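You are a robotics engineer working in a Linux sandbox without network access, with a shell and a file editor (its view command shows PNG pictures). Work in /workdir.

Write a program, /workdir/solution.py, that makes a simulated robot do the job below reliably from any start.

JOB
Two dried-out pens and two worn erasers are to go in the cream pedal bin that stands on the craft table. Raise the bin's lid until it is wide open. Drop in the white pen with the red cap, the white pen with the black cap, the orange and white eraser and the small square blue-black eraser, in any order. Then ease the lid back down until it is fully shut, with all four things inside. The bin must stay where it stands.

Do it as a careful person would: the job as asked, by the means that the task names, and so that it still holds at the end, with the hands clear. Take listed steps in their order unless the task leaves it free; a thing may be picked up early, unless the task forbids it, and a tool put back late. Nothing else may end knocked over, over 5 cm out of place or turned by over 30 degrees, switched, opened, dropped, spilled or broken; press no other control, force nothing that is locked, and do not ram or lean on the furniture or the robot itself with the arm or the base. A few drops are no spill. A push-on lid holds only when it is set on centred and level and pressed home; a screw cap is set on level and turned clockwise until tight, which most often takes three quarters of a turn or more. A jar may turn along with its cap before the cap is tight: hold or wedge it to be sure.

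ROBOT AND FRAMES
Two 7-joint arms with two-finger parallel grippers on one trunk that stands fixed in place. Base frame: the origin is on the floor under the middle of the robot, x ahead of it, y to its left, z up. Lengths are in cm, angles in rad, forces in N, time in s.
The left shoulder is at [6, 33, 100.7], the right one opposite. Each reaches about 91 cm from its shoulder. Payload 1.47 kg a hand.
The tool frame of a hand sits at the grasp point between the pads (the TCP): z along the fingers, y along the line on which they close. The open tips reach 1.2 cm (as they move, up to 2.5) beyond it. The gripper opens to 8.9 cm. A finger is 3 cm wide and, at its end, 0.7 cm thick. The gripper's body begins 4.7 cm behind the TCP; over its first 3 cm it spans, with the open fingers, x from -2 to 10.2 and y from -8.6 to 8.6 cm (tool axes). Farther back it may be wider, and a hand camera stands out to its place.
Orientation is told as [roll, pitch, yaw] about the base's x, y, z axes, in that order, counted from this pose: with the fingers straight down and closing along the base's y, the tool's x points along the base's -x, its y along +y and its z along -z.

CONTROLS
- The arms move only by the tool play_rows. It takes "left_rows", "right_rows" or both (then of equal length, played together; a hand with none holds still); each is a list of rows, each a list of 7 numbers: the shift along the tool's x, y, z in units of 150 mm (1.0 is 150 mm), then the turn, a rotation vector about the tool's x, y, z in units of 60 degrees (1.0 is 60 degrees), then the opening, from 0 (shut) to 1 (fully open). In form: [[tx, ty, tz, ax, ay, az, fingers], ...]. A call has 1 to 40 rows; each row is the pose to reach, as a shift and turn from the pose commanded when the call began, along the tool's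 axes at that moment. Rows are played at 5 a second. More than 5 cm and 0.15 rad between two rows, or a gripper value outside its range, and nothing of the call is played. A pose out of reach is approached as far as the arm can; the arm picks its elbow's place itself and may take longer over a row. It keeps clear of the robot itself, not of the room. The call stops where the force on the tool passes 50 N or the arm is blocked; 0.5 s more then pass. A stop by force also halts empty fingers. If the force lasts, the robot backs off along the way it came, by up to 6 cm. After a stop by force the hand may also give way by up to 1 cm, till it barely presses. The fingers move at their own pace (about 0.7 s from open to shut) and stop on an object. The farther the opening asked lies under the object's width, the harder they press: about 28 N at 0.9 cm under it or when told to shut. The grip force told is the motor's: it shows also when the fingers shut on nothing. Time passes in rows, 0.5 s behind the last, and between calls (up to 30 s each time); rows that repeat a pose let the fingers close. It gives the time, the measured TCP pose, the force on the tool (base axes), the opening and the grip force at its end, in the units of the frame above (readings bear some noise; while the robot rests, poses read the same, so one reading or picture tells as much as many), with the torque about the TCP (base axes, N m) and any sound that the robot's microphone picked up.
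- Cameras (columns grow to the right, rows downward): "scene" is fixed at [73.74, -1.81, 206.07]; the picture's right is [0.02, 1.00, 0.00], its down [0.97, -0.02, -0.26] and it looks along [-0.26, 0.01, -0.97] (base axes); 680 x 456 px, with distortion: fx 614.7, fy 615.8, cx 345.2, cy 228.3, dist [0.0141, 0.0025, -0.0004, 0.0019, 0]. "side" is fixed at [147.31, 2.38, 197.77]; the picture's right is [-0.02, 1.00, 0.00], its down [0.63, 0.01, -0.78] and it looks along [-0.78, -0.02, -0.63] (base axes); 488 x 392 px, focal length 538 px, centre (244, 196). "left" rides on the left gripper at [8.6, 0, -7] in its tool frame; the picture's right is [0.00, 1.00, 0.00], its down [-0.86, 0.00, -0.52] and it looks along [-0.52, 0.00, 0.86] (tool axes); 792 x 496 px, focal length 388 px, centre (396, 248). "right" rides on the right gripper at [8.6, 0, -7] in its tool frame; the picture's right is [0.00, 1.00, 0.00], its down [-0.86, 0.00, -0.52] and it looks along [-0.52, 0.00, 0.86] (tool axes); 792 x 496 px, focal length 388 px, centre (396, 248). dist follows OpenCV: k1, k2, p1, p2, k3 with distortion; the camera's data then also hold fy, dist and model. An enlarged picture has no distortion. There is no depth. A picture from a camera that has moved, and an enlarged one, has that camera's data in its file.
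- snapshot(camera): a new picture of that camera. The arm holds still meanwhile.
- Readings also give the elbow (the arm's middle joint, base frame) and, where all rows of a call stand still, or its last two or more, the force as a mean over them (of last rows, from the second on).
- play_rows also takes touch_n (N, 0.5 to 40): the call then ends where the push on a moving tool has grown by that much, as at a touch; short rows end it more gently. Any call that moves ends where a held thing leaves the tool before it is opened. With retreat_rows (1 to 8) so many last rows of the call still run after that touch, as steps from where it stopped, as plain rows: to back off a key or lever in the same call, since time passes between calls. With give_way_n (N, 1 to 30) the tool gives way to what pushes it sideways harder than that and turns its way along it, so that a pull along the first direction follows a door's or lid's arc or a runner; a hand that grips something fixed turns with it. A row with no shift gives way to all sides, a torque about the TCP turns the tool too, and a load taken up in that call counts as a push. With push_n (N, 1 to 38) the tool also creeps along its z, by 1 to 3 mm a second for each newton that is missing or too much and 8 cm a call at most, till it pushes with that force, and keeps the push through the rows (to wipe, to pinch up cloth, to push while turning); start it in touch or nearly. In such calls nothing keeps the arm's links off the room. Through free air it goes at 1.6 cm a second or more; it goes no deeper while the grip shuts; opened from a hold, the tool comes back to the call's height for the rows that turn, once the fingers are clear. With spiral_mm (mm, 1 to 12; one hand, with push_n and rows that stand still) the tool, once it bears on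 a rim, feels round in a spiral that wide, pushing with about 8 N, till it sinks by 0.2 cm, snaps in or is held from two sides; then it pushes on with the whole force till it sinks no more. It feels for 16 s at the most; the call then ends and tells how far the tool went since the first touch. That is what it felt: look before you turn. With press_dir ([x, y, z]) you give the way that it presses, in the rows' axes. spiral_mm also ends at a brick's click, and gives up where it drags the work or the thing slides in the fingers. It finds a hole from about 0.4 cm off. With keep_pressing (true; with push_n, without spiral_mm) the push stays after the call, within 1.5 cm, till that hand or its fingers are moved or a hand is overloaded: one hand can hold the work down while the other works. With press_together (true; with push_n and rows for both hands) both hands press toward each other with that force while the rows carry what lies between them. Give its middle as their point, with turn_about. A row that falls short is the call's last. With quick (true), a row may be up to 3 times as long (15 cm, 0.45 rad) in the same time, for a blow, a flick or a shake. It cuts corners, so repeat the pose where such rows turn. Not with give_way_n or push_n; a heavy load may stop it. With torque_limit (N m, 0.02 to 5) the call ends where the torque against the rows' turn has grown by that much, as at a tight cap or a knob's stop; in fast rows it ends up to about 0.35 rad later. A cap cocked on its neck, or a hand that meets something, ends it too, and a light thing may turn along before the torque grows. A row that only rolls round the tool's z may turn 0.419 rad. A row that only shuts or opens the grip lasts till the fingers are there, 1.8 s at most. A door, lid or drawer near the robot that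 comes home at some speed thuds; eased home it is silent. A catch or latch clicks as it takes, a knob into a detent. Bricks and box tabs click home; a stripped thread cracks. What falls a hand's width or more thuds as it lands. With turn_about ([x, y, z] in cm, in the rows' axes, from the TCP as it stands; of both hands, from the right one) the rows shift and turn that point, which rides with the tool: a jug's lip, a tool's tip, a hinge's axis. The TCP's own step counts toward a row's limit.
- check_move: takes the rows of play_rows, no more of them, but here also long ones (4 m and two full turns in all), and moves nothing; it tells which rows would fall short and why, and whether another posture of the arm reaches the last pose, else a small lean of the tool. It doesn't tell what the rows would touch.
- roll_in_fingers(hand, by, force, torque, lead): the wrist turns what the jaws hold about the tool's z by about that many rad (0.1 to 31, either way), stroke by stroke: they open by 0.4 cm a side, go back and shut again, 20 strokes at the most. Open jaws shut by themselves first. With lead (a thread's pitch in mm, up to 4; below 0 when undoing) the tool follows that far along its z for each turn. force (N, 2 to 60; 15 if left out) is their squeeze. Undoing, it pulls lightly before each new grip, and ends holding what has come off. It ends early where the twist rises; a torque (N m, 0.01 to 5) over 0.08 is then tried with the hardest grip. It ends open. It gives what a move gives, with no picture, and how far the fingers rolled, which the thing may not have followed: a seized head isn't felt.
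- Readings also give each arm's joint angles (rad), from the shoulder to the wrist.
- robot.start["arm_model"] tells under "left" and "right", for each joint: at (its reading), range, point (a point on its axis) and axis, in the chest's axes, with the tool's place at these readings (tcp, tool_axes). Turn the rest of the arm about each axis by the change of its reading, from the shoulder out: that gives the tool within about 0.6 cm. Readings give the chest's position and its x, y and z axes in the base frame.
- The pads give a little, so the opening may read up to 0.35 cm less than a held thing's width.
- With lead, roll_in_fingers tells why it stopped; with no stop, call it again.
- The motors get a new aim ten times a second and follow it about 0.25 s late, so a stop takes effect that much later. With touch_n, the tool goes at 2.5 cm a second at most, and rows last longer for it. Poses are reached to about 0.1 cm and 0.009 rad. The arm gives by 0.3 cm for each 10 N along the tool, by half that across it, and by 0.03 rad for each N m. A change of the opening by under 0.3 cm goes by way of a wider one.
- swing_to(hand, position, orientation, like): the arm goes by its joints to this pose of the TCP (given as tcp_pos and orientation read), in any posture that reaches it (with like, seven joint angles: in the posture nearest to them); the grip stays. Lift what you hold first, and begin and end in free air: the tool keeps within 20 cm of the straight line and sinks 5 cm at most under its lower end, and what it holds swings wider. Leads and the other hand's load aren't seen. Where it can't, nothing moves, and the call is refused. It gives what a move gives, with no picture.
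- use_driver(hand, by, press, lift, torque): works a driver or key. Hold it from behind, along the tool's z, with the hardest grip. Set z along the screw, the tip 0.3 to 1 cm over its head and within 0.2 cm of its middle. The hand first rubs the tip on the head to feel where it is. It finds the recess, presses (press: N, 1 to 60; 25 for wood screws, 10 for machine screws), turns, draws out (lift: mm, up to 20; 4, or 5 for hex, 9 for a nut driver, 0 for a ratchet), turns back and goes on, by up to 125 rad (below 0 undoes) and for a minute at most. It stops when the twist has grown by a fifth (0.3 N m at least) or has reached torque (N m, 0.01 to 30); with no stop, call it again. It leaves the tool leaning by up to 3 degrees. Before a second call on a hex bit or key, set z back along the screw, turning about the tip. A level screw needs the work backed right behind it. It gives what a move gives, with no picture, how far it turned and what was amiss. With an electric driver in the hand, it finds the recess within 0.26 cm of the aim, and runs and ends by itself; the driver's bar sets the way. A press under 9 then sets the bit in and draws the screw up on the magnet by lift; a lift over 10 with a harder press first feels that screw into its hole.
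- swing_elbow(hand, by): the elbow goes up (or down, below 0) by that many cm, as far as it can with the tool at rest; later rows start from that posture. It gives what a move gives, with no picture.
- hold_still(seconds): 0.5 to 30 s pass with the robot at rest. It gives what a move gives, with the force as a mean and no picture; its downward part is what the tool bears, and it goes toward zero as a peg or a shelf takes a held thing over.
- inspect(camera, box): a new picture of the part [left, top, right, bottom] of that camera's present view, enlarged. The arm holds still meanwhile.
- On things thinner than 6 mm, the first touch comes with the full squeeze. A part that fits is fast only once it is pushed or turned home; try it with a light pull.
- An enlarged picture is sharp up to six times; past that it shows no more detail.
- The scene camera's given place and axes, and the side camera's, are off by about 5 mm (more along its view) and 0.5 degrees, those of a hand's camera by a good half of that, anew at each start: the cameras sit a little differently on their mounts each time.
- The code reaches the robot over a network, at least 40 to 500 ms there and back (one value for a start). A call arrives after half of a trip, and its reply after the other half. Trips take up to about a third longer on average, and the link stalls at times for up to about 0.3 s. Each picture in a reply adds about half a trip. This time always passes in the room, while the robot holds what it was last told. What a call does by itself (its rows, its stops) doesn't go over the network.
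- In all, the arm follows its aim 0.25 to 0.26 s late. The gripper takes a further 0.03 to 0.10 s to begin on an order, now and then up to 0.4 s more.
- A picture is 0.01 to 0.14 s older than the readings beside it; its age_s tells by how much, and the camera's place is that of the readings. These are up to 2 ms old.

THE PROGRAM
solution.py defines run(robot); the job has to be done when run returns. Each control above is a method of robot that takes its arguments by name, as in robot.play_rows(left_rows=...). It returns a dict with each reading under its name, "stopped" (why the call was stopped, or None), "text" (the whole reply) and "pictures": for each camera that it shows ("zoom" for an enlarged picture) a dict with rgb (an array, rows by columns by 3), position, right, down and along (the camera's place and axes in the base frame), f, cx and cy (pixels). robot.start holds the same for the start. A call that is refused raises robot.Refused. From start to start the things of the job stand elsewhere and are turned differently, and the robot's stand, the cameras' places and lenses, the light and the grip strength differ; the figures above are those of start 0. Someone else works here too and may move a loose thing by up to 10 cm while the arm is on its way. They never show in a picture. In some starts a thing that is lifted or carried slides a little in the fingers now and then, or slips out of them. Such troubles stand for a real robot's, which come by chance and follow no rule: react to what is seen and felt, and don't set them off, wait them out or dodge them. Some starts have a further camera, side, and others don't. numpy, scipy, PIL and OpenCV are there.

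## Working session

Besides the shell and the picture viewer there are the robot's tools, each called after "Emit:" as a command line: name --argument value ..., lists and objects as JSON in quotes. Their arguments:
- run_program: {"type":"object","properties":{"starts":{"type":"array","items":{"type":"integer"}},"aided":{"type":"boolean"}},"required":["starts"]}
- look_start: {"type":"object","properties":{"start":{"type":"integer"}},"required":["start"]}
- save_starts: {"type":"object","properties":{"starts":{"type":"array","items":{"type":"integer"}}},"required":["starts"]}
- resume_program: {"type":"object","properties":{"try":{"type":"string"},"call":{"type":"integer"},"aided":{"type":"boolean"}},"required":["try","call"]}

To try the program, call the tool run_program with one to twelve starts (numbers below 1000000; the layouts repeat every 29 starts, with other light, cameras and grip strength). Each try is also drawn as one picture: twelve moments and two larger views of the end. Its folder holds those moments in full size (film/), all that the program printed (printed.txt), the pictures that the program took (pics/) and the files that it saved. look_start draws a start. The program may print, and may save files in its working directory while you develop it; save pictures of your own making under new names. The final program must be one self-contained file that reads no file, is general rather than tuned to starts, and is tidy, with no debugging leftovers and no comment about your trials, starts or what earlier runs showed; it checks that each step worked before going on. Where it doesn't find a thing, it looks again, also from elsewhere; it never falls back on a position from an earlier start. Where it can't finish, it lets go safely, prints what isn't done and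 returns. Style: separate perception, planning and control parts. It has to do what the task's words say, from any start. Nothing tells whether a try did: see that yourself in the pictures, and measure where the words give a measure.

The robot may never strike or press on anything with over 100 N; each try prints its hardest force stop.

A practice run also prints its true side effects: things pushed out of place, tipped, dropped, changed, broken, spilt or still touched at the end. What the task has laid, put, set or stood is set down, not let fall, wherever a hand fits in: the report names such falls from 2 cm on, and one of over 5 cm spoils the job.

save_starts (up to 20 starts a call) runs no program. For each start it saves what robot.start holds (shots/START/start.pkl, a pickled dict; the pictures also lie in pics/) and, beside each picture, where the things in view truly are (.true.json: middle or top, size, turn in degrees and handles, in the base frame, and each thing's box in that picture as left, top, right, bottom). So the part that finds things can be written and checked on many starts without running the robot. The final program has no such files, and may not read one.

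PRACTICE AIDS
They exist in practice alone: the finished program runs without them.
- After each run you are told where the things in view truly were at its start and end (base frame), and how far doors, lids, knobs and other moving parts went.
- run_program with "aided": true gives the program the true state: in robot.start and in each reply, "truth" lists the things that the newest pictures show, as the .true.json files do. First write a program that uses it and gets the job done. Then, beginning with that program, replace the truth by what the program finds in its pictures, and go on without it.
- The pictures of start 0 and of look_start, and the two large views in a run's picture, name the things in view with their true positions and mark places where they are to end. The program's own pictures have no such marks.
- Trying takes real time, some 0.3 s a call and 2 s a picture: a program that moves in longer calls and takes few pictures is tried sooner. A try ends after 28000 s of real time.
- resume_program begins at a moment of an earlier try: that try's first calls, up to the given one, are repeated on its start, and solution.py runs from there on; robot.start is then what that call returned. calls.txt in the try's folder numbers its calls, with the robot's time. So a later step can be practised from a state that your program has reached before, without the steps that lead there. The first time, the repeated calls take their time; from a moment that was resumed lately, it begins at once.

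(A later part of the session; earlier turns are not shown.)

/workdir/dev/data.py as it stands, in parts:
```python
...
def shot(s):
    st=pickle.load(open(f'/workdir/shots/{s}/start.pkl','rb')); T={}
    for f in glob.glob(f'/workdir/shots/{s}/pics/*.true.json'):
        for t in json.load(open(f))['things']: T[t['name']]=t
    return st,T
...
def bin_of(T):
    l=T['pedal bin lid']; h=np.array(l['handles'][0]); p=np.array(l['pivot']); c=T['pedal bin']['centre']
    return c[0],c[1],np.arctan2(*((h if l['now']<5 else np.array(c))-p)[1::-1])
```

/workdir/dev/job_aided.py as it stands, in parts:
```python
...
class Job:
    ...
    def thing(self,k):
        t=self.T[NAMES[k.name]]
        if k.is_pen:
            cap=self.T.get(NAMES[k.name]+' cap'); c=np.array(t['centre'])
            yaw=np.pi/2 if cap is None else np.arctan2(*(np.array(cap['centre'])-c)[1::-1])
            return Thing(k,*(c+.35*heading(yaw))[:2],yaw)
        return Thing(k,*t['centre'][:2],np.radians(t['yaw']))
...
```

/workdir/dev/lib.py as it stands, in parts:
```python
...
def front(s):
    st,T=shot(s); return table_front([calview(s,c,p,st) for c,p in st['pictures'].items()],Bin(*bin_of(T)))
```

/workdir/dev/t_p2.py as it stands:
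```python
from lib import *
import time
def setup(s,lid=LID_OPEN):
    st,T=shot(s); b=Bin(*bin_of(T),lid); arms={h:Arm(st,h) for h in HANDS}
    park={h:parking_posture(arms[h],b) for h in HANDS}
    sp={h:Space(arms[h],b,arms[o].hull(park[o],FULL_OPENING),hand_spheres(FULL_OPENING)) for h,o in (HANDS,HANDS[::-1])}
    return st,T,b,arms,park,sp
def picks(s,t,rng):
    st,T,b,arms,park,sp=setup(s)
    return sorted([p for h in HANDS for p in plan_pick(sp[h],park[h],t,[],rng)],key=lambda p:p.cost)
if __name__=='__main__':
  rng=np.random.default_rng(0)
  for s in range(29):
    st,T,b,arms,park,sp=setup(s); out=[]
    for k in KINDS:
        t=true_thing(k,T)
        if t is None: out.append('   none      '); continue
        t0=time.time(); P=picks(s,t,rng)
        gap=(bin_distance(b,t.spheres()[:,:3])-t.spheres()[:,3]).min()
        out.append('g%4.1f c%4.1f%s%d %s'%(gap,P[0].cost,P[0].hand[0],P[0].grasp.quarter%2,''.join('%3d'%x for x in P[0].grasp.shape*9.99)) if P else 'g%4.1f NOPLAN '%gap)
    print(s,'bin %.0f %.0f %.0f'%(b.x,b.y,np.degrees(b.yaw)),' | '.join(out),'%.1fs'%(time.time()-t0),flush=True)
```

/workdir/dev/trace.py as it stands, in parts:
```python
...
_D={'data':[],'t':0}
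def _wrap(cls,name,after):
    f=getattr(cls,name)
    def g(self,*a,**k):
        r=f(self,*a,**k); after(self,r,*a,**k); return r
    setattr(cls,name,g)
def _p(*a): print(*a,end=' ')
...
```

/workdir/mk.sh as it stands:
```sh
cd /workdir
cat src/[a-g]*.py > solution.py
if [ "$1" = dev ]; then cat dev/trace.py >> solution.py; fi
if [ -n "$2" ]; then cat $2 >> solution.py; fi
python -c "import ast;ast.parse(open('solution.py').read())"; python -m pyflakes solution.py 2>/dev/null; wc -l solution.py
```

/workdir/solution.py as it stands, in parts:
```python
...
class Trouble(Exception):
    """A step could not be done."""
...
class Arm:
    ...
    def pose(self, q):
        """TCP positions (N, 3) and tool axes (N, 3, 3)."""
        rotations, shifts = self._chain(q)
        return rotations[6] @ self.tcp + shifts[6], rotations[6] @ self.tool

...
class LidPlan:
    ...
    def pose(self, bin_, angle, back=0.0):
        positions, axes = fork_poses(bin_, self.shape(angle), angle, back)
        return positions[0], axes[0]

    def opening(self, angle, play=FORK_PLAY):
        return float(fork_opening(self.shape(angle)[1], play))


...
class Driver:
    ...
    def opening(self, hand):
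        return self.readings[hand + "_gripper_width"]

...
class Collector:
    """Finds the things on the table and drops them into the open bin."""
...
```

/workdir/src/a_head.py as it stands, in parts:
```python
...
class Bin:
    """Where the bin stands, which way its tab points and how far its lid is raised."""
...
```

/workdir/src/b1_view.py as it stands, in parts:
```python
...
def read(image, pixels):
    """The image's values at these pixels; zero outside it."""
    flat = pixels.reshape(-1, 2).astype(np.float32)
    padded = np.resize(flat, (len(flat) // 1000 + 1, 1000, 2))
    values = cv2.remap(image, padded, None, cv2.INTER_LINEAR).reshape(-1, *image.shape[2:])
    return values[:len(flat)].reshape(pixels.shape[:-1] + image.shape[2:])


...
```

View /workdir/runs/042_start138/film.png

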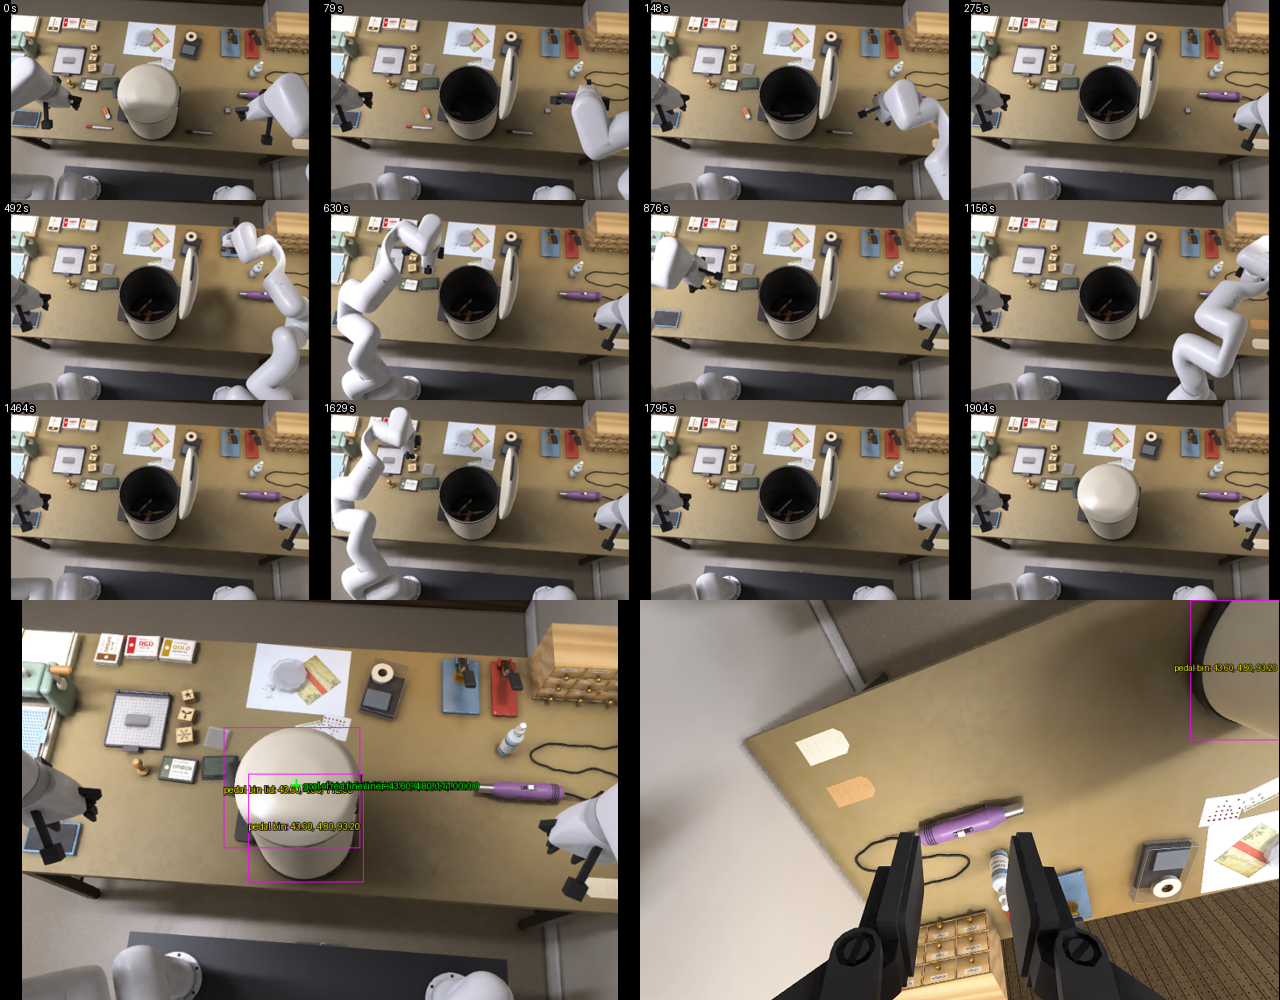

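```bash
cd /workdir; ls runs/042_start138/pics | grep png | sed 's/.png//' | tr '\n' ' '; echo; sed -n 95,215p runs/042_start138/calls.txt | awk '{printf "%s:%s:%s ", $1,$2,substr($4,1,7)}'
```

```text
000_left 000_right 000_scene 000_side 011_left 015_left 053_scene 054_side 055_scene 056_scene 062_left 065_left 083_scene 092_right 095_right 114_scene 119_left 121_left 135_scene 138_right 140_right 148_scene 149_side 150_scene 154_right 157_right 168_scene 169_side 170_scene 173_right 183_left 194_right 209_left 215_left 221_left 228_side 229_scene 236_left 248_right 253_right 258_right 260_right 280_scene 283_side 284_scene 286_right 290_left 294_left 296_left 300_left 305_side 306_scene 311_left 314_left 317_left 320_left 322_left 325_left 328_left 331_left 338_right 342_right 344_right 347_right 354_right 358_right 373_left 378_scene 379_side 380_scene 385_left 388_left 391_left 396_left 399_left 401_left 405_left 412_left 418_right 421_right 428_left 433_right 436_right 439_right 450_left 452_left 463_side 464_scene 468_left 470_left 473_left 476_left 479_left 482_left 485_left 488_left 497_right 499_right 501_right 505_right 507_right 510_right 518_left 522_side 523_scene 527_left 530_left 532_left 535_left 538_left 541_left 544_left 549_left 555_right 557_right 562_left 565_left 570_right 575_right 583_left 587_side 588_scene 592_left 594_left 596_left 599_left 602_left 604_left 607_left 609_left 616_right 621_right 624_right 627_right 629_right 632_right 638_left 640_left 643_side 644_scene 648_left 650_left 653_left 655_left 658_left 661_left 664_left 667_left 673_right 677_right 682_left 688_right 691_right 694_right 703_left 708_side 709_scene 712_left 715_left 718_left 721_left 724_left 727_left 732_left 737_left 745_right 748_right 752_left 758_right 762_right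 764_right 781_left 787_side 788_scene 793_left 796_left 799_left 802_left 805_left 810_left 813_left 816_left 823_right 826_right 834_left 838_right 841_right 844_right 853_left 857_side 858_scene 863_left 866_left 870_left 873_scene 903_scene 
95:218.2:play_ro 96:218.3:snapsho 97:220.4:play_ro 98:223.4:play_ro 99:225.1:play_ro 100:228.2:play_ro 101:232.0:play_ro 102:232.8:swing_t 103:237.1:play_ro 104:239.0:play_ro 105:240.8:play_ro 106:246.7:play_ro 107:247.9:swing_e 108:248.0:snapsho 109:254.3:play_ro 110:255.6:play_ro 111:255.7:snapsho 112:260.2:play_ro 113:260.3:snapsho 114:262.4:play_ro 115:265.4:play_ro 116:267.1:play_ro 117:269.5:play_ro 118:271.0:play_ro 119:274.2:play_ro 120:274.4:snapsho 121:274.6:snapsho 122:274.8:snapsho 123:286.5:play_ro 124:287.6:swing_t 125:289.1:play_ro 126:289.2:snapsho 127:293.7:play_ro 128:293.8:snapsho 129:296.0:play_ro 130:299.0:play_ro 131:300.5:play_ro 132:303.6:play_ro 133:307.1:play_ro 134:313.4:play_ro 135:314.6:swing_e 136:316.8:play_ro 137:317.9:swing_e 138:318.1:snapsho 139:318.3:snapsho 140:318.6:snapsho 141:328.0:play_ro 142:329.2:swing_t 143:329.4:snapsho 144:335.7:play_ro 145:336.9:swing_e 146:338.2:play_ro 147:339.1:swing_t 148:341.6:play_ro 149:342.7:swing_e 150:347.6:play_ro 151:348.9:swing_e 152:349.1:snapsho 153:356.1:play_ro 154:357.3:swing_e 155:358.5:play_ro 156:360.6:play_ro 157:361.8:swing_e 158:364.1:play_ro 159:365.3:swing_e 160:370.2:play_ro 161:371.4:swing_e 162:371.5:snapsho 163:377.5:play_ro 164:378.6:swing_e 165:380.9:play_ro 166:382.1:swing_e 167:383.9:play_ro 168:385.1:swing_e 169:387.5:play_ro 170:388.7:swing_e 171:392.0:play_ro 172:393.2:swing_e 173:397.6:play_ro 174:398.6:swing_t 175:398.7:snapsho 176:405.8:play_ro 177:407.2:swing_e 178:409.8:play_ro 179:411.3:swing_e 180:412.5:play_ro 181:412.7:snapsho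 182:414.3:play_ro 183:423.9:play_ro 184:425.1:swing_t 185:426.7:play_ro 186:426.9:snapsho 187:428.6:play_ro 188:437.3:play_ro 189:438.5:play_ro 190:439.6:swing_e 191:441.9:play_ro 192:443.0:swing_e 193:443.2:snapsho 194:443.4:snapsho 195:449.1:play_ro 196:450.2:swing_e 197:456.1:play_ro 198:457.6:swing_e 199:459.0:play_ro 200:460.2:swing_e 201:460.3:snapsho 202:467.0:play_ro 203:468.2:swing_e 204:470.4:play_ro 205:471.6:swing_e 206:473.7:play_ro 207:474.9:swing_e 208:477.2:play_ro 209:478.3:swing_e 210:482.8:play_ro 211:484.0:swing_e 212:484.3:snapsho 213:491.1:play_ro 214:492.1:swing_e 215:493.6:play_ro 
```

```bash
cd /workdir; python - <<'E'
import cv2,numpy as np
d='runs/042_start138/pics/'
names='135_scene 140_right 150_scene 157_right 170_scene 173_right 229_scene 248_right 253_right 258_right 260_right 284_scene'.split()
t=[]
for n in names:
    im=cv2.resize(cv2.imread(d+n+'.png'),(560,360),interpolation=cv2.INTER_AREA); cv2.putText(im,n,(4,20),0,0.7,(0,255,255),2); t.append(im)
cv2.imwrite('view/m138.png',np.vstack([np.hstack(t[i:i+3]) for i in range(0,12,3)]))
E
sed -n 215,250p runs/042_start138/calls.txt | awk '{printf "%s:%s:%s ", $1,$2,substr($4,1,7)}'
```

```text
215:493.6:play_ro 216:493.7:snapsho 217:495.3:play_ro 218:501.5:play_ro 219:502.7:swing_e 220:503.9:play_ro 221:504.1:snapsho 222:510.4:play_ro 223:510.5:snapsho 224:512.9:play_ro 225:516.0:play_ro 226:516.8:play_ro 227:518.5:play_ro 228:521.7:play_ro 229:523.8:play_ro 230:525.0:swing_e 231:525.8:play_ro 232:530.3:play_ro 233:531.4:swing_e 234:533.5:play_ro 235:534.6:swing_e 236:536.5:play_ro 237:537.6:swing_e 238:539.5:play_ro 239:540.7:swing_e 240:542.0:play_ro 241:542.9:swing_t 242:543.0:snapsho 243:544.8:play_ro 244:545.8:swing_t 245:546.0:snapsho 246:546.2:snapsho 247:556.7:play_ro 248:556.9:snapsho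 249:564.8:play_ro 250:569.7:play_ro 
```

View /workdir/view/m138.png

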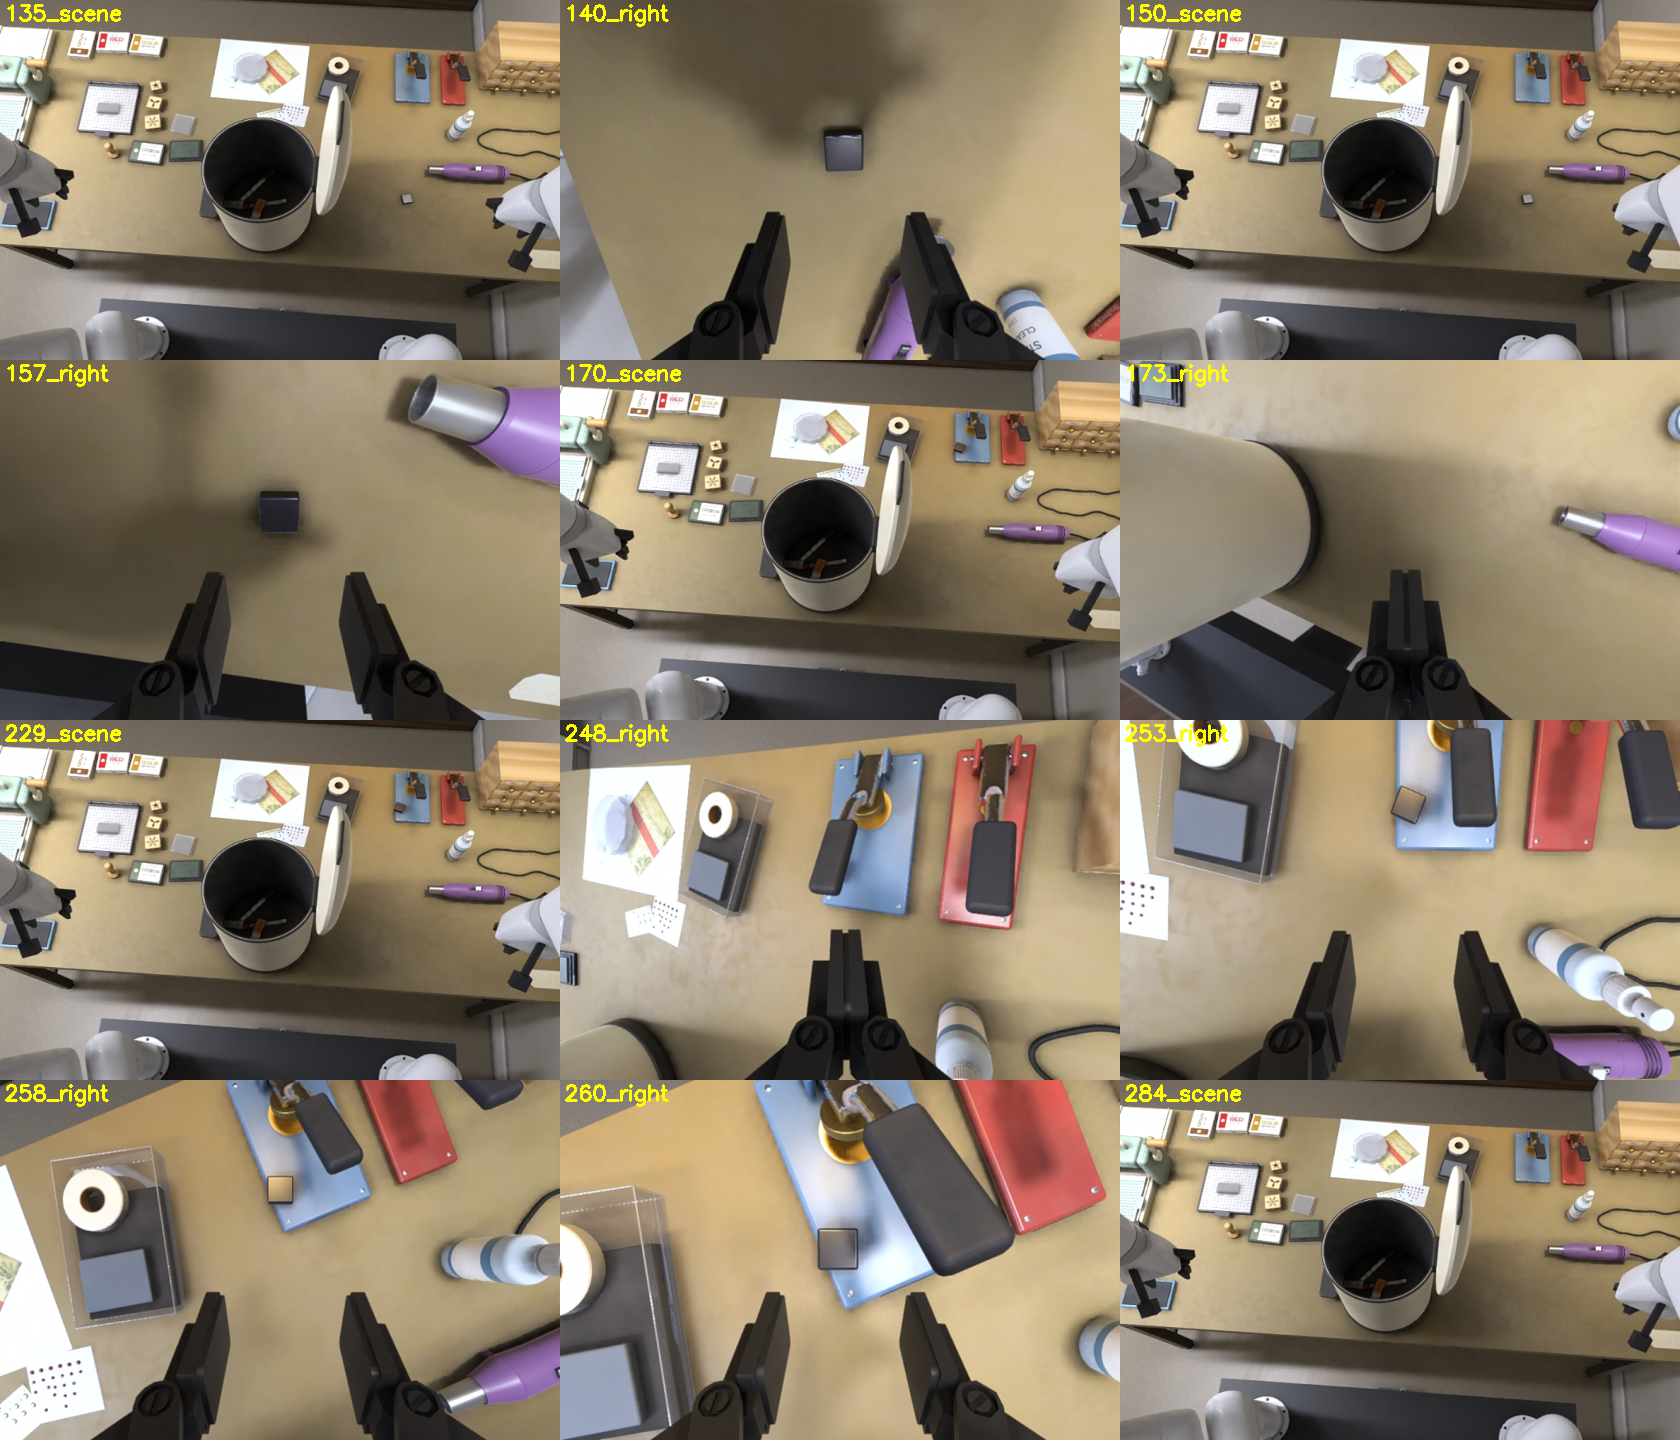

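```bash
cd /workdir; cp solution.py dev/old/solution_v8.py; cat > dev/x_carry.py <<'E'

# print every reading while something is carried; give up early
_cc=Collector._carry
def _carry(s,plan,thing):
    _D['carry']=plan.hand if thing.kind.is_block else None
    try: return _cc(s,plan,thing)
    finally: _D['carry']=None
Collector._carry=_carry
def _arr2(s,r,hand,reply,position,axes):
    if _D.get('carry'):
        p,a=s.pose(hand); _p('\n   t%.1f'%reply['t'],p.round(0),'zdown%.2f'%-a[2,2],'w%.2f f%.0f'%(s.opening(hand),reply[hand+'_grasp_force']))
_wrap(Driver,'_arrived',_arr2)
_lo=Collector._locate
def _locate(s,kind):
    if _D['t']>530: raise Trouble('enough')
    return _lo(s,kind)
Collector._locate=_locate
E
sh mk.sh dev dev/x_carry.py
```

```text
2027 solution.py
```

Emit:
run_program --starts '[138]'

```text
start 138: the program ran to its end; ended at 362 s after 152 calls; force stops 0; side effects: none; picture: runs/043_start138/film.png
truly, at the start (base frame, cm): pedal bin lid middle [43.6, 4.9, 112.3], turned to -0.0 degrees (shut 0.0, open 94.0); eraser middle [43.7, 28.8, 76.6], turned -151.0 degrees; pedal bin middle [43.6, 4.8, 93.2], turned 178.0 degrees; navy eraser block middle [49.7, -33.6, 76.6], turned -78.0 degrees; black fine liner middle [37.1, -19.7, 76.6], turned 0.0 degrees; red fine liner middle [36.0, 31.4, 76.6], turned 0.0 degrees
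truly, at the end (base frame, cm): pedal bin lid middle [43.6, 4.9, 112.3], turned to -0.0 degrees (shut 0.0, open 94.0); eraser middle [45.0, 4.7, 79.0], turned 114.0 degrees; pedal bin middle [43.6, 4.8, 93.2], turned 178.0 degrees; navy eraser block middle [44.0, 14.0, 79.0], turned 117.0 degrees; black fine liner middle [41.8, -2.2, 79.0], turned 87.0 degrees; red fine liner middle [42.5, 4.5, 79.0], turned -165.0 degrees
truly, parts that move: pedal bin lid turns from 0 (shut) to 94 (open) degrees: -0 at the start, -0 to 94 on the way, -0 at the end; pedal turns from 0 (shut) to 6 (open) degrees: -0 at the start, -0 to -0 on the way, -0 at the end; heat tool switch slides from 0 (shut) to 8 (open) mm: 0 at the start, 0 to 0 on the way, 0 at the end; stamp cleaner pump slides from 0 (shut) to 6 (open) mm: -0 at the start, -0 to -0 on the way, -0 at the end; seal press lever turns from 24 (shut) to 0 (open) degrees: 24 at the start, 24 to 24 on the way, 24 at the end; tag punch lever turns from 24 (shut) to 0 (open) degrees: 24 at the start, 24 to 24 on the way, 24 at the end
L(43,13) L(44,13) BIN 43.36 4.74 yaw 88.2 (+90: 178.2) n=6 
ARC right c0.9 0>94 t=71 seen 87 AFAR 
red ca t=92 (35.9 31.7 90 s1.00) 0.2/s0.96 0.2/s0.80 l c2.3 q0[0,1,0,0,0] w1.15 <thud> 
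black  t=136 (36.6 -19.1 90 s0.99) 0.6/s0.91 0.7/s0.92 r c3.5 q0[0,1,0,0,0] w1.11 <thud> 
orange t=192 (43.9 28.8 -151 s1.00) 0.4/s1.00 0.4/s0.99 l c1.9 q0[0,0,0,0,0] w2.22 <thud> 
blue-b t=239 (49.1 -33.5 11 s0.89) 0.6/s0.72 0.6/s0.80 r c3.0 q1[0,0,0,0,0] w2.79 
   t265.2 [ 50. -33.  97.] zdown1.00 w2.79 f28 
   t272.3 [ 41.   7. 122.] zdown0.94 w2.79 f28 
   t273.2 [ 41.   7. 122.] zdown0.94 w2.79 f28 
   t277.5 [ 43.   6. 113.] zdown0.94 w2.79 f28 <thud> 
   t279.4 [ 43.   6. 113.] zdown0.94 w5.00 f0 
   t281.2 [ 42.   7. 122.] zdown0.94 w5.00 f0 
ARC right c0.9 94>0 t=346 seen 0 Done: all four things are in the bin and its lid is shut.
cpu 28 t 362
```

```bash
cd /workdir; cat > solution.py <<'E'
def run(robot):
    s = robot.start
    print({k: s[k] for k in ("t", "stopped", "right_tcp_pos", "right_orientation", "right_gripper_width", "right_contact_force")})
E
```

```text
(no output)
```

Emit:
resume_program --try "042_start138" --call 133

```text
start 138: the program ran to its end; ended at 307 s after 0 calls; force stops 0; side effects: none; picture: runs/044_start138/film.png
truly, at the start (base frame, cm): pedal bin lid middle [43.6, 4.9, 112.3], turned to -0.0 degrees (shut 0.0, open 94.0); eraser middle [43.7, 28.8, 76.6], turned -151.0 degrees; pedal bin middle [43.6, 4.8, 93.2], turned 178.0 degrees; navy eraser block middle [49.7, -33.6, 76.6], turned -78.0 degrees; black fine liner middle [37.1, -19.7, 76.6], turned 0.0 degrees; red fine liner middle [36.0, 31.4, 76.6], turned 0.0 degrees
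truly, at the end (base frame, cm): pedal bin lid middle [43.1, -10.0, 123.4], turned to 94.0 degrees (shut 0.0, open 94.0); eraser middle [42.7, 6.8, 79.8], turned 163.0 degrees; pedal bin middle [43.6, 4.8, 93.2], turned 178.0 degrees; navy eraser block middle [85.2, -31.5, 77.8], turned -112.0 degrees; black fine liner middle [49.4, 8.3, 79.0], turned 51.0 degrees; red fine liner middle [44.6, 5.6, 79.0], turned 13.0 degrees
truly, parts that move: pedal bin lid turns from 0 (shut) to 94 (open) degrees: -0 at the start, -0 to 94 on the way, 94 at the end; pedal turns from 0 (shut) to 6 (open) degrees: -0 at the start, -0 to -0 on the way, -0 at the end; heat tool switch slides from 0 (shut) to 8 (open) mm: 0 at the start, 0 to 0 on the way, 0 at the end; stamp cleaner pump slides from 0 (shut) to 6 (open) mm: -0 at the start, -0 to -0 on the way, -0 at the end; seal press lever turns from 24 (shut) to 0 (open) degrees: 24 at the start, 24 to 24 on the way, 24 at the end; tag punch lever turns from 24 (shut) to 0 (open) degrees: 24 at the start, 24 to 24 on the way, 24 at the end
{'t': 307.1, 'stopped': 'stopped in row 14 (right hand): the held thing left the tool; the commanded pose is now the measured one', 'right_tcp_pos': [53.93, -19.06, 130.49], 'right_orientation': [-0.171, 0.576, 2.704], 'right_gripper_width': 0.0, 'right_contact_force': [-0.8, 0.7, 1.6]}
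```

Emit:
resume_program --try "042_start138" --call 231

```text
start 138: the program ran to its end; ended at 530 s after 0 calls; force stops 1, the hardest at 52 N; side effects: bin was pushed out of place; picture: runs/045_start138/film.png
truly, at the start (base frame, cm): pedal bin lid middle [43.6, 4.9, 112.3], turned to -0.0 degrees (shut 0.0, open 94.0); eraser middle [43.7, 28.8, 76.6], turned -151.0 degrees; pedal bin middle [43.6, 4.8, 93.2], turned 178.0 degrees; navy eraser block middle [49.7, -33.6, 76.6], turned -78.0 degrees; black fine liner middle [37.1, -19.7, 76.6], turned 0.0 degrees; red fine liner middle [36.0, 31.4, 76.6], turned 0.0 degrees
truly, at the end (base frame, cm): pedal bin lid middle [60.7, -14.7, 112.3], turned to -0.0 degrees (shut 0.0, open 94.0); pedal bin middle [60.7, -14.8, 93.2], turned -160.0 degrees; navy eraser block middle [82.6, -46.1, 77.8], turned 6.0 degrees
truly, parts that move: pedal bin lid turns from 0 (shut) to 94 (open) degrees: -0 at the start, -0 to 94 on the way, -0 at the end; pedal turns from 0 (shut) to 6 (open) degrees: -0 at the start, -0 to -0 on the way, -0 at the end; stamp cleaner pump slides from 0 (shut) to 6 (open) mm: -0 at the start, -0 to -0 on the way, -0 at the end; heat tool switch slides from 0 (shut) to 8 (open) mm: 0 at the start, 0 to 0 on the way, 0 at the end; seal press lever turns from 24 (shut) to 0 (open) degrees: 24 at the start, 24 to 24 on the way, 24 at the end; stamping platform lid turns from 0 (shut) to 115 (open) degrees: -0.2 at the start, -0.2 to -0.2 on the way, -0.2 at the end; embossing machine crank turns from 0 (shut) to 360 (open) degrees: 0 at the start, 0 to 0 on the way, 0 at the end; tag punch lever turns from 24 (shut) to 0 (open) degrees: 24 at the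 start, 24 to 24 on the way, 24 at the end
{'t': 529.7, 'stopped': None, 'right_tcp_pos': [43.5, -43.13, 131.99], 'right_orientation': [0.134, 0.134, -1.887], 'right_gripper_width': 0.0, 'right_contact_force': [0.5, 0.6, 0.3]}
```

```bash
cd /workdir; sh mk.sh; md5sum solution.py; cat dev/t_r4.py; cat dev/t_r4s.py; cat dev/lib.py; ls /tmp/r4_* 2>/dev/null
```

```text
1955 solution.py
7ee0e6ec121bb5661e14f5833a648b05  solution.py
"""risk of the carry routes with the optimiser"""
from t_r3 import *
import t_p2, lib
part=int(sys.argv[1]); out=[]
lib.TRIES=int(sys.argv[2]); lib.SPREAD=float(sys.argv[3])
cache='/tmp/r4_plans_%d.pkl'%part
C=pickle.load(open(cache,'rb')) if os.path.exists(cache) else {}
for s in range(part,29,2):
    st,T,b,arms,park,sp=setup(s); rng=np.random.default_rng(s); f=front(s)
    for k in KINDS[::3]+KINDS[1:3]:
        t=true_thing(k,T)
        if (s,k.name) not in C: C[s,k.name]=[(p.hand,p.cost,p.posture,p.grasp.load(t),[(d.cost,d.posture) for d in p.drops]) for p in picks(s,t,rng)]
        R={}
        for i,(hand,cost,q,load,drops) in enumerate(C[s,k.name]):
            space=replace(sp[hand],hand=hand_spheres(1.5,load)); rk=carry_risk(space,f)
            for j,(dc,dq) in enumerate(drops[:1]):
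                for rep in range(2):
                    t0=time.time(); path=plan_travel(space,q,dq,rng,rk)
                    R[i,j,rep]=(risk(space.arm,path,b,f),rk(np.array(path)),time.time()-t0,cost) if path else (8,20,time.time()-t0,cost)
            if R[i,0,0][0]<.6: break
        out.append((s,k.name,R))
pickle.dump(C,open(cache,'wb')); pickle.dump(out,open('/tmp/r4_%d.pkl'%part,'wb'))
import pickle,numpy as np
O=sum((pickle.load(open('/tmp/r4_%d.pkl'%p,'rb')) for p in (0,1)),[])
for w in (0,.25,.5,1,2):
    r=[];c=[]
    for s,k,R in O:
        i=min((key for key in R if key[2]==0),key=lambda key:R[key][3]+w*R[key][1]); r.append(R[i[0],i[1],1][0]); c.append(R[i][3])
    print('w',w,'mean %.2f'%np.mean(r),np.percentile(r,[50,75,90,97,100]).round(2),'cost %.2f'%np.mean(c))
print('time',np.percentile([v[2] for o in O for v in o[2].values()],[50,90,100]).round(1),'none',sum(v[0]==8 for o in O for v in o[2].values()))
import sys,os; sys.path.insert(0,'/workdir/dev'); sys.path.insert(0,'/workdir')
import glob
exec(''.join(open(f).read() for f in sorted(glob.glob(os.environ.get('SRC','/workdir/src')+'/[a-e]*.py'))))
from data import *
from mont import mont
def robot_spheres(R):
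    rows=[]
    for h in HANDS:
        C,r=Arm(R,h).spheres(np.array(R[h+'_joint angles']),hand_spheres(R[h+'_gripper_width'])); rows.append(np.c_[C[0],r])
    return np.vstack(rows)
def mkview(p,R): return View(p,robot_spheres(R))
def wrap(a,p=2*np.pi): return (a+p/2)%p-p/2
NAMES={'pen with the red cap':'red fine liner','pen with the black cap':'black fine liner','orange and white eraser':'eraser','blue-black eraser':'navy eraser block'}
def true_thing(k,T):
    t=T.get(NAMES[k.name])
    if t is None or t['centre'][2]>77.2 or np.hypot(*(np.array(t['centre'])-T['pedal bin']['centre'])[:2])<12: return None
    if k.is_pen:
        cap=T.get(NAMES[k.name]+' cap'); c=np.array(t['centre'])
        yaw=np.pi/2 if cap is None else np.arctan2(*(np.array(cap['centre'])-c)[1::-1])
        return Thing(k,*(c+.35*heading(yaw))[:2],yaw,1.,np.zeros((0,2)))
    return Thing(k,*t['centre'][:2],np.radians(t['yaw']),1.,np.zeros((0,2)))
def tool(R,h): return np.array(R[h+'_tcp_pos']),Rotation.from_euler('xyz',R[h+'_orientation']).as_matrix()@FINGERS_DOWN
@functools.lru_cache(None)
def cam_err(s,h):
    st=shot(s)[0]; return camera_error(mkview(st['pictures'][h],st),*tool(st,h))
def calview(s,c,p,R):
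    v=mkview(p,R)
    if c in HANDS: v.position=v.position+tool(R,c)[1]@cam_err(s,c)
    return v
def show(col): return (np.exp(col)-4).clip(0,255).astype(np.uint8)[:,:,::-1]
def all_views(tags=('start','tile','entry','look','after','tab'),starts=range(40),runs=RUNS):
    """yields id, tag, camera, view, truth, bin"""
    if 'start' in tags:
        for s in starts:
            st,T=shot(s)
            for c in st['pictures']: yield f's{s}','start',c,calview(s,c,st['pictures'][c],st),T,Bin(*bin_of(T))
    for r in runs:
        s=int(r.split('start')[1])
        for e in entries(r,[t for t in tags if t!='start'] or ['none']):
            yield r,e[0],e[1],calview(s,e[1],e[2],e[4]),e[3],Bin(*bin_of(e[3]),np.radians(e[3]['pedal bin lid']['now']))
@functools.lru_cache(None)
def front(s):
    st,T=shot(s); return table_front([calview(s,c,p,st) for c,p in st['pictures'].items()],Bin(*bin_of(T)))
/tmp/r4_0.pkl
/tmp/r4_1.pkl
/tmp/r4_plans_0.pkl
/tmp/r4_plans_1.pkl
```

```bash
cd /workdir; cat dev/t_r3.py; cat dev/t_p2.py; cat dev/x_slip.py dev/x_e2e.py; cd dev; python - <<'E'
from t_r3 import *
for s in range(29):
    st,T=shot(s); b=Bin(*bin_of(T)); print(s,'bin %.0f %.0f yaw %.0f'%(b.x,b.y,np.degrees(b.yaw)),'front',front(s),'gap %.0f'%(b.x-12.5-front(s)))
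E
```

```text
"""risk of the carry routes: all plans x drops x tiers"""
from t_p2 import *
part=int(sys.argv[1]); out=[]
def keepf(arm,start,goal,front,margin,rise):
    ends=arm.pose([start,goal])[0]
    def test(q):
        t=arm.pose(q)[0]
        return (t[:,0]>min(front+margin,ends[:,0].min()-2))&(np.abs(t[:,1])<np.abs(ends[:,1]).max()+12)&(t[:,2]<ends[:,2].max()+rise)
    return test
def risk(arm,path,b,f):
    X,A=arm.pose(np.array(path)); r=np.linalg.norm((X-b.foot)[:,:2],axis=1)
    rows=np.maximum(np.linalg.norm(np.diff(X,axis=0),axis=1)/4,np.linalg.norm(turn_vector(A[1:]@A[:-1].transpose(0,2,1)),axis=1)/.125)+.05
    high=.45*ramp(X[:,2],116,130); edge=np.interp(X[:,0]-f,[-2,2,6,12],[1,.45,.12,0])
    p=(1-(1-high)*(1-edge)*.98)*ramp(r,6,10)
    return float((rows*p[1:]).sum())
TIERS=[(7,4),(3,4),(0,4),(7,12),(3,12),(7,99)]
if __name__=='__main__':
  for s in range(part,29,2):
    st,T,b,arms,park,sp=setup(s); rng=np.random.default_rng(s); f=front(s)
    for k in KINDS[::3]+KINDS[1:3]:
        t=true_thing(k,T); P=picks(s,t,rng); R={}
        for i,p in enumerate(P):
            space=replace(sp[p.hand],hand=hand_spheres(1.5,p.grasp.load(t)))
            for j,d in enumerate(p.drops[:2]):
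                for n,tier in enumerate(TIERS):
                    t0=time.time(); path=plan_travel(space,p.posture,d.posture,rng,keepf(space.arm,p.posture,d.posture,f,*tier))
                    R[i,j,n]=(path and risk(space.arm,path,b,f),time.time()-t0)
            if R[i,0,0][0] and R[i,0,0][0]<.6: break
        out.append((s,k.name,[(p.hand,p.cost) for p in P],R))
  pickle.dump(out,open('/tmp/r3_%d.pkl'%part,'wb'))
from lib import *
import time
def setup(s,lid=LID_OPEN):
    st,T=shot(s); b=Bin(*bin_of(T),lid); arms={h:Arm(st,h) for h in HANDS}
    park={h:parking_posture(arms[h],b) for h in HANDS}
    sp={h:Space(arms[h],b,arms[o].hull(park[o],FULL_OPENING),hand_spheres(FULL_OPENING)) for h,o in (HANDS,HANDS[::-1])}
    return st,T,b,arms,park,sp
def picks(s,t,rng):
    st,T,b,arms,park,sp=setup(s)
    return sorted([p for h in HANDS for p in plan_pick(sp[h],park[h],t,[],rng)],key=lambda p:p.cost)
if __name__=='__main__':
  rng=np.random.default_rng(0)
  for s in range(29):
    st,T,b,arms,park,sp=setup(s); out=[]
    for k in KINDS:
        t=true_thing(k,T)
        if t is None: out.append('   none      '); continue
        t0=time.time(); P=picks(s,t,rng)
        gap=(bin_distance(b,t.spheres()[:,:3])-t.spheres()[:,3]).min()
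        out.append('g%4.1f c%4.1f%s%d %s'%(gap,P[0].cost,P[0].hand[0],P[0].grasp.quarter%2,''.join('%3d'%x for x in P[0].grasp.shape*9.99)) if P else 'g%4.1f NOPLAN '%gap)
    print(s,'bin %.0f %.0f %.0f'%(b.x,b.y,np.degrees(b.yaw)),' | '.join(out),'%.1fs'%(time.time()-t0),flush=True)


# ---- experiment: let go of the load at a random moment of the carry, and record pictures with the truth
_S={'left':None,'count':{},'rng':None,'truth':[],'slips':[]}
_NAMES={'pen with the red cap':'red fine liner','pen with the black cap':'black fine liner','orange and white eraser':'eraser','blue-black eraser':'navy eraser block'}
SLIPS=1
_carry0=Collector._carry
def _carry(self,plan,thing):
    if _S['rng'] is None: _S['rng']=np.random.default_rng(int(thing.x*1e4))
    n=_S['count'][thing.kind.name]=_S['count'].get(thing.kind.name,0)+1
    _S['left']=int(_S['rng'].integers(4,45)) if n<=SLIPS else None
    _S['hand']=plan.hand; _S['open']=plan.grasp.opening; _S['slipped']=None
    r=_carry0(self,plan,thing); _S['left']=None
    if _S['slipped'] is not None: after_slip(self,thing,_S['slipped'])
    return r
Collector._carry=_carry
_play0=Driver.play
def _play(self,hand,poses,openings=None,touch=None):
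    if _S['left'] is None or hand!=_S['hand'] or openings is not None: return _play0(self,hand,poses,openings,touch)
    k=_S['left']
    if k>=len(poses):
        _S['left']-=len(poses); return _play0(self,hand,poses,openings,touch)
    _S['left']=None
    part=list(poses[:k+3]); part+=[part[-1]]*(k+3-len(part))
    _play0(self,hand,part,[0.]*k+[_S['open']]*3)
    _S['slipped']=self.pose(hand)[0]
    _play0(self,hand,[self.aim[hand]]*4,0.)
    return False
Driver.play=_play
def _look(self,camera):
    reply=self.robot.snapshot(camera=camera); _S['truth'].append((len(_D['data']),reply.get('truth')))
    return self._view(camera,reply['pictures'][camera])
Driver.look=_look
def _true(kind,since):
    for i,T in _S['truth'][::-1]:
        for t in T or []:
            if i>=since and t['name']==_NAMES[kind.name]: return np.array(t['centre'])
def after_slip(self,thing,place):
    _p('\nSLIP',thing.kind.name[-12:],'at',place.round(0))
_wrap(Collector,'_feel_down',lambda s,r,hand,grasp,thing:_p('down%.1f'%np.linalg.norm(s.driver.pose(hand)[0]-grasp.pose(thing)[0])))Traceback (most recent call last):
  File "<stdin>", line 1, in <module>
  File "/workdir/dev/t_r3.py", line 3, in <module>
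    part=int(sys.argv[1]); out=[]
             ~~~~~~~~^^^
IndexError: list index out of range
```

```bash
cd /workdir; ls runs | sed 's/_start.*//' | uniq -c | tail -16 | tr '\n' ' '; echo; grep -l "SLIP" runs/*/printed.txt | sed 's/_start.*//' | uniq -c; grep -A3 "SLIP" runs/039_start25/printed.txt | cut -c1-200 | head -20; cd dev; python - <<'E'
from t_p2 import *
print([ (s,round(Bin(*bin_of(shot(s)[1])).x-12.5-front(s)),float(front(s))) for s in range(29)])
E
```

```text
      3 030       2 031       3 032       6 033      12 034      10 035      12 036       6 037       6 038       8 039      10 040      12 041      12 042       1 043       1 044       1 045 
     10 runs/035
     10 runs/036
      6 runs/037
      8 runs/039
SLIP  the red cap at [ 52. -10. 131.] GAINED 
black  t=136 (47.3 -34.2 89 s1.00) 0.2/s1.00 0.2/s0.96 down0.1 r c2.1 q0[0,0,0,0,0] w1.16 <thud> NOTRAVEL right True NOTIN [ 51. -33.  76.] 
SLIP he black cap at [ 51. -33. 103.] notgained AFAR 
black  t=191 (52.4 -34.6 99 s0.71) 0.5/s0.73 0.5/s0.70 down0.0 r c2.0 q0[0,2,0,0,0] w1.12 <thud> 
orange t=245 (60.1 30.1 -28 s0.99) 0.5/s0.99 0.4/s0.99 down0.1 l c4.4 q0[0,2,0,0,0] w2.19 <thud> NOTRAVEL left True NOTIN [61. 10. 76.] 
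SLIP white eraser at [ 61.  10. 146.] notgained AFAR 
orange t=291 (65.4 15.4 76 s0.93) 0.4/s0.82 l c5.9 q0[0,0,1,0,0] NOGRIP 
orange t=312 (65.8 15.6 69 s0.82) 0.1/s0.83 l c15.0 q0[9,0,1,0,0] NOGRIP 
orange t=324 (65.7 15.6 73 s0.83) 0.5/s0.97 0.5/s0.97 down0.1 l c20.8 q1[1,0,0,0,0] w6.36 <thud> 
--
SLIP black eraser at [ 70. -28.  97.] notgained AFAR 
blue-b t=480 (70.1 -30.0 44 s0.83) 0.6/s0.88 0.6/s0.90 down0.1 r c1.8 q0[0,0,0,0,0] w2.81 <thud> 
ARC left c0.7 94>0 t=601 seen 0 Done: all four things are in the bin and its lid is shut.
cpu 55 t 617
[(0, 7, 39.25), (1, 12, 34.0), (2, 6, 39.0), (3, 13, 28.75), (4, 15, 24.0), (5, 12, 29.25), (6, 9, 29.0), (7, 15, 28.75), (8, 10, 34.0), (9, 16, 23.75), (10, 13, 24.0), (11, 14, 29.0), (12, 13, 29.25), (13, 13, 24.0), (14, 13, 34.0), (15, 12, 34.25), (16, 14, 39.0), (17, 14, 34.0), (18, 7, 29.0), (19, -3, 48.75), (20, 11, 38.75), (21, 11, 29.0), (22, 2, 28.75), (23, 11, 29.25), (24, 5, 28.75), (25, 5, 39.25), (26, 16, 39.0), (27, 13, 33.75), (28, 7, 43.75)]
```

```bash
cd /workdir; python - <<'E'
import re,glob,numpy as np
rows=[]
for f in sorted(glob.glob('runs/03[5679]*/printed.txt')):
    s=open(f).read(); b=np.array(re.search(r'BIN (\S+) (\S+)',s).groups(),float)
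    for m in re.finditer(r'SLIP (.{12}) at \[([^\]]*)\](.*?)(?=SLIP|$)',s,re.S):
        p=np.array(m[2].split(),float); rest=m[3]; key={'red cap':'red ca','ack cap':'black ',' eraser':None}[m[1][-7:]] or ('orange' if 'white' in m[1] else 'blue-b')
        if rest.strip().startswith('GAINED'): rows.append((p[2],np.hypot(*(p[:2]-b)),-1,key)); continue
        t=re.search(r'\n'+key+r' t=\d+ \((\S+) (\S+)',rest)
        rows.append((p[2],np.hypot(*(p[:2]-b)),np.hypot(*(np.array(t.groups(),float)-p[:2])) if t else -2,key))
rows.sort()
for lo,hi in ((70,92),(92,100),(100,112),(112,120),(120,128),(128,160)):
    r=[x for x in rows if lo<=x[0]<hi]
    for pen in (True,False):
        rr=[x for x in r if (x[3] in('red ca','black '))==pen]
        print(lo,hi,'pen' if pen else 'era',' '.join('%.0f'%x[2] if x[2]>=0 else ('in' if x[2]==-1 else '?')+'(r%.0f)'%x[1] for x in sorted(rr,key=lambda x:x[2])))
E
```

```text
Traceback (most recent call last):
  File "<stdin>", line 4, in <module>
AttributeError: 'NoneType' object has no attribute 'groups'
```

```bash
cd /workdir; cat > dev/scatter.py <<'E'
import re,glob,sys,numpy as np
rows=[]
for f in sorted(glob.glob('runs/%s_*/printed.txt'%sys.argv[1])):
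    s=open(f).read(); m=re.search(r'BIN (\S+) (\S+)',s)
    if not m: continue
    b=np.array(m.groups(),float)
    for m in re.finditer(r'SLIP (.{12}) at \[([^\]]*)\](.*?)(?=SLIP|$)',s,re.S):
        p=np.array(m[2].split(),float); rest=m[3]; key={'red cap':'red ca','ack cap':'black ',' eraser':None}[m[1][-7:]] or ('orange' if 'white' in m[1] else 'blue-b')
        if rest.strip().startswith('GAINED'): rows.append((p[2],np.hypot(*(p[:2]-b)),-1,key)); continue
        t=re.search(r'\n'+key+r' t=\d+ \((\S+) (\S+)',rest)
        rows.append((p[2],np.hypot(*(p[:2]-b)),np.hypot(*(np.array(t.groups(),float)-p[:2])) if t else -2,key))
rows.sort()
for lo,hi in ((70,92),(92,100),(100,112),(112,120),(120,128),(128,160)):
    r=[x for x in rows if lo<=x[0]<hi]
    for pen in (True,False):
        rr=[x for x in r if (x[3] in('red ca','black '))==pen]
        print(lo,hi,'pen' if pen else 'era',' '.join('%.0f'%x[2] if x[2]>=0 else ('in' if x[2]==-1 else '?')+'(r%.0f)'%x[1] for x in sorted(rr,key=lambda x:x[2])))
E
python dev/scatter.py '03[5679]'
```

```text
70 92 pen 1
70 92 era 1
92 100 pen 1 1 1 2 2 2 4 7 7
92 100 era 1 1 1 1 2 2 3 4 7
100 112 pen ?(r1) 2 6 15
100 112 era in(r2) 2 6
112 120 pen ?(r3) in(r2) in(r2)
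112 120 era ?(r2) ?(r5) in(r2) in(r3) 3
120 128 pen ?(r13) 3
120 128 era 1 63
128 160 pen ?(r15) in(r5) in(r9) 10
128 160 era 7 30 47
```

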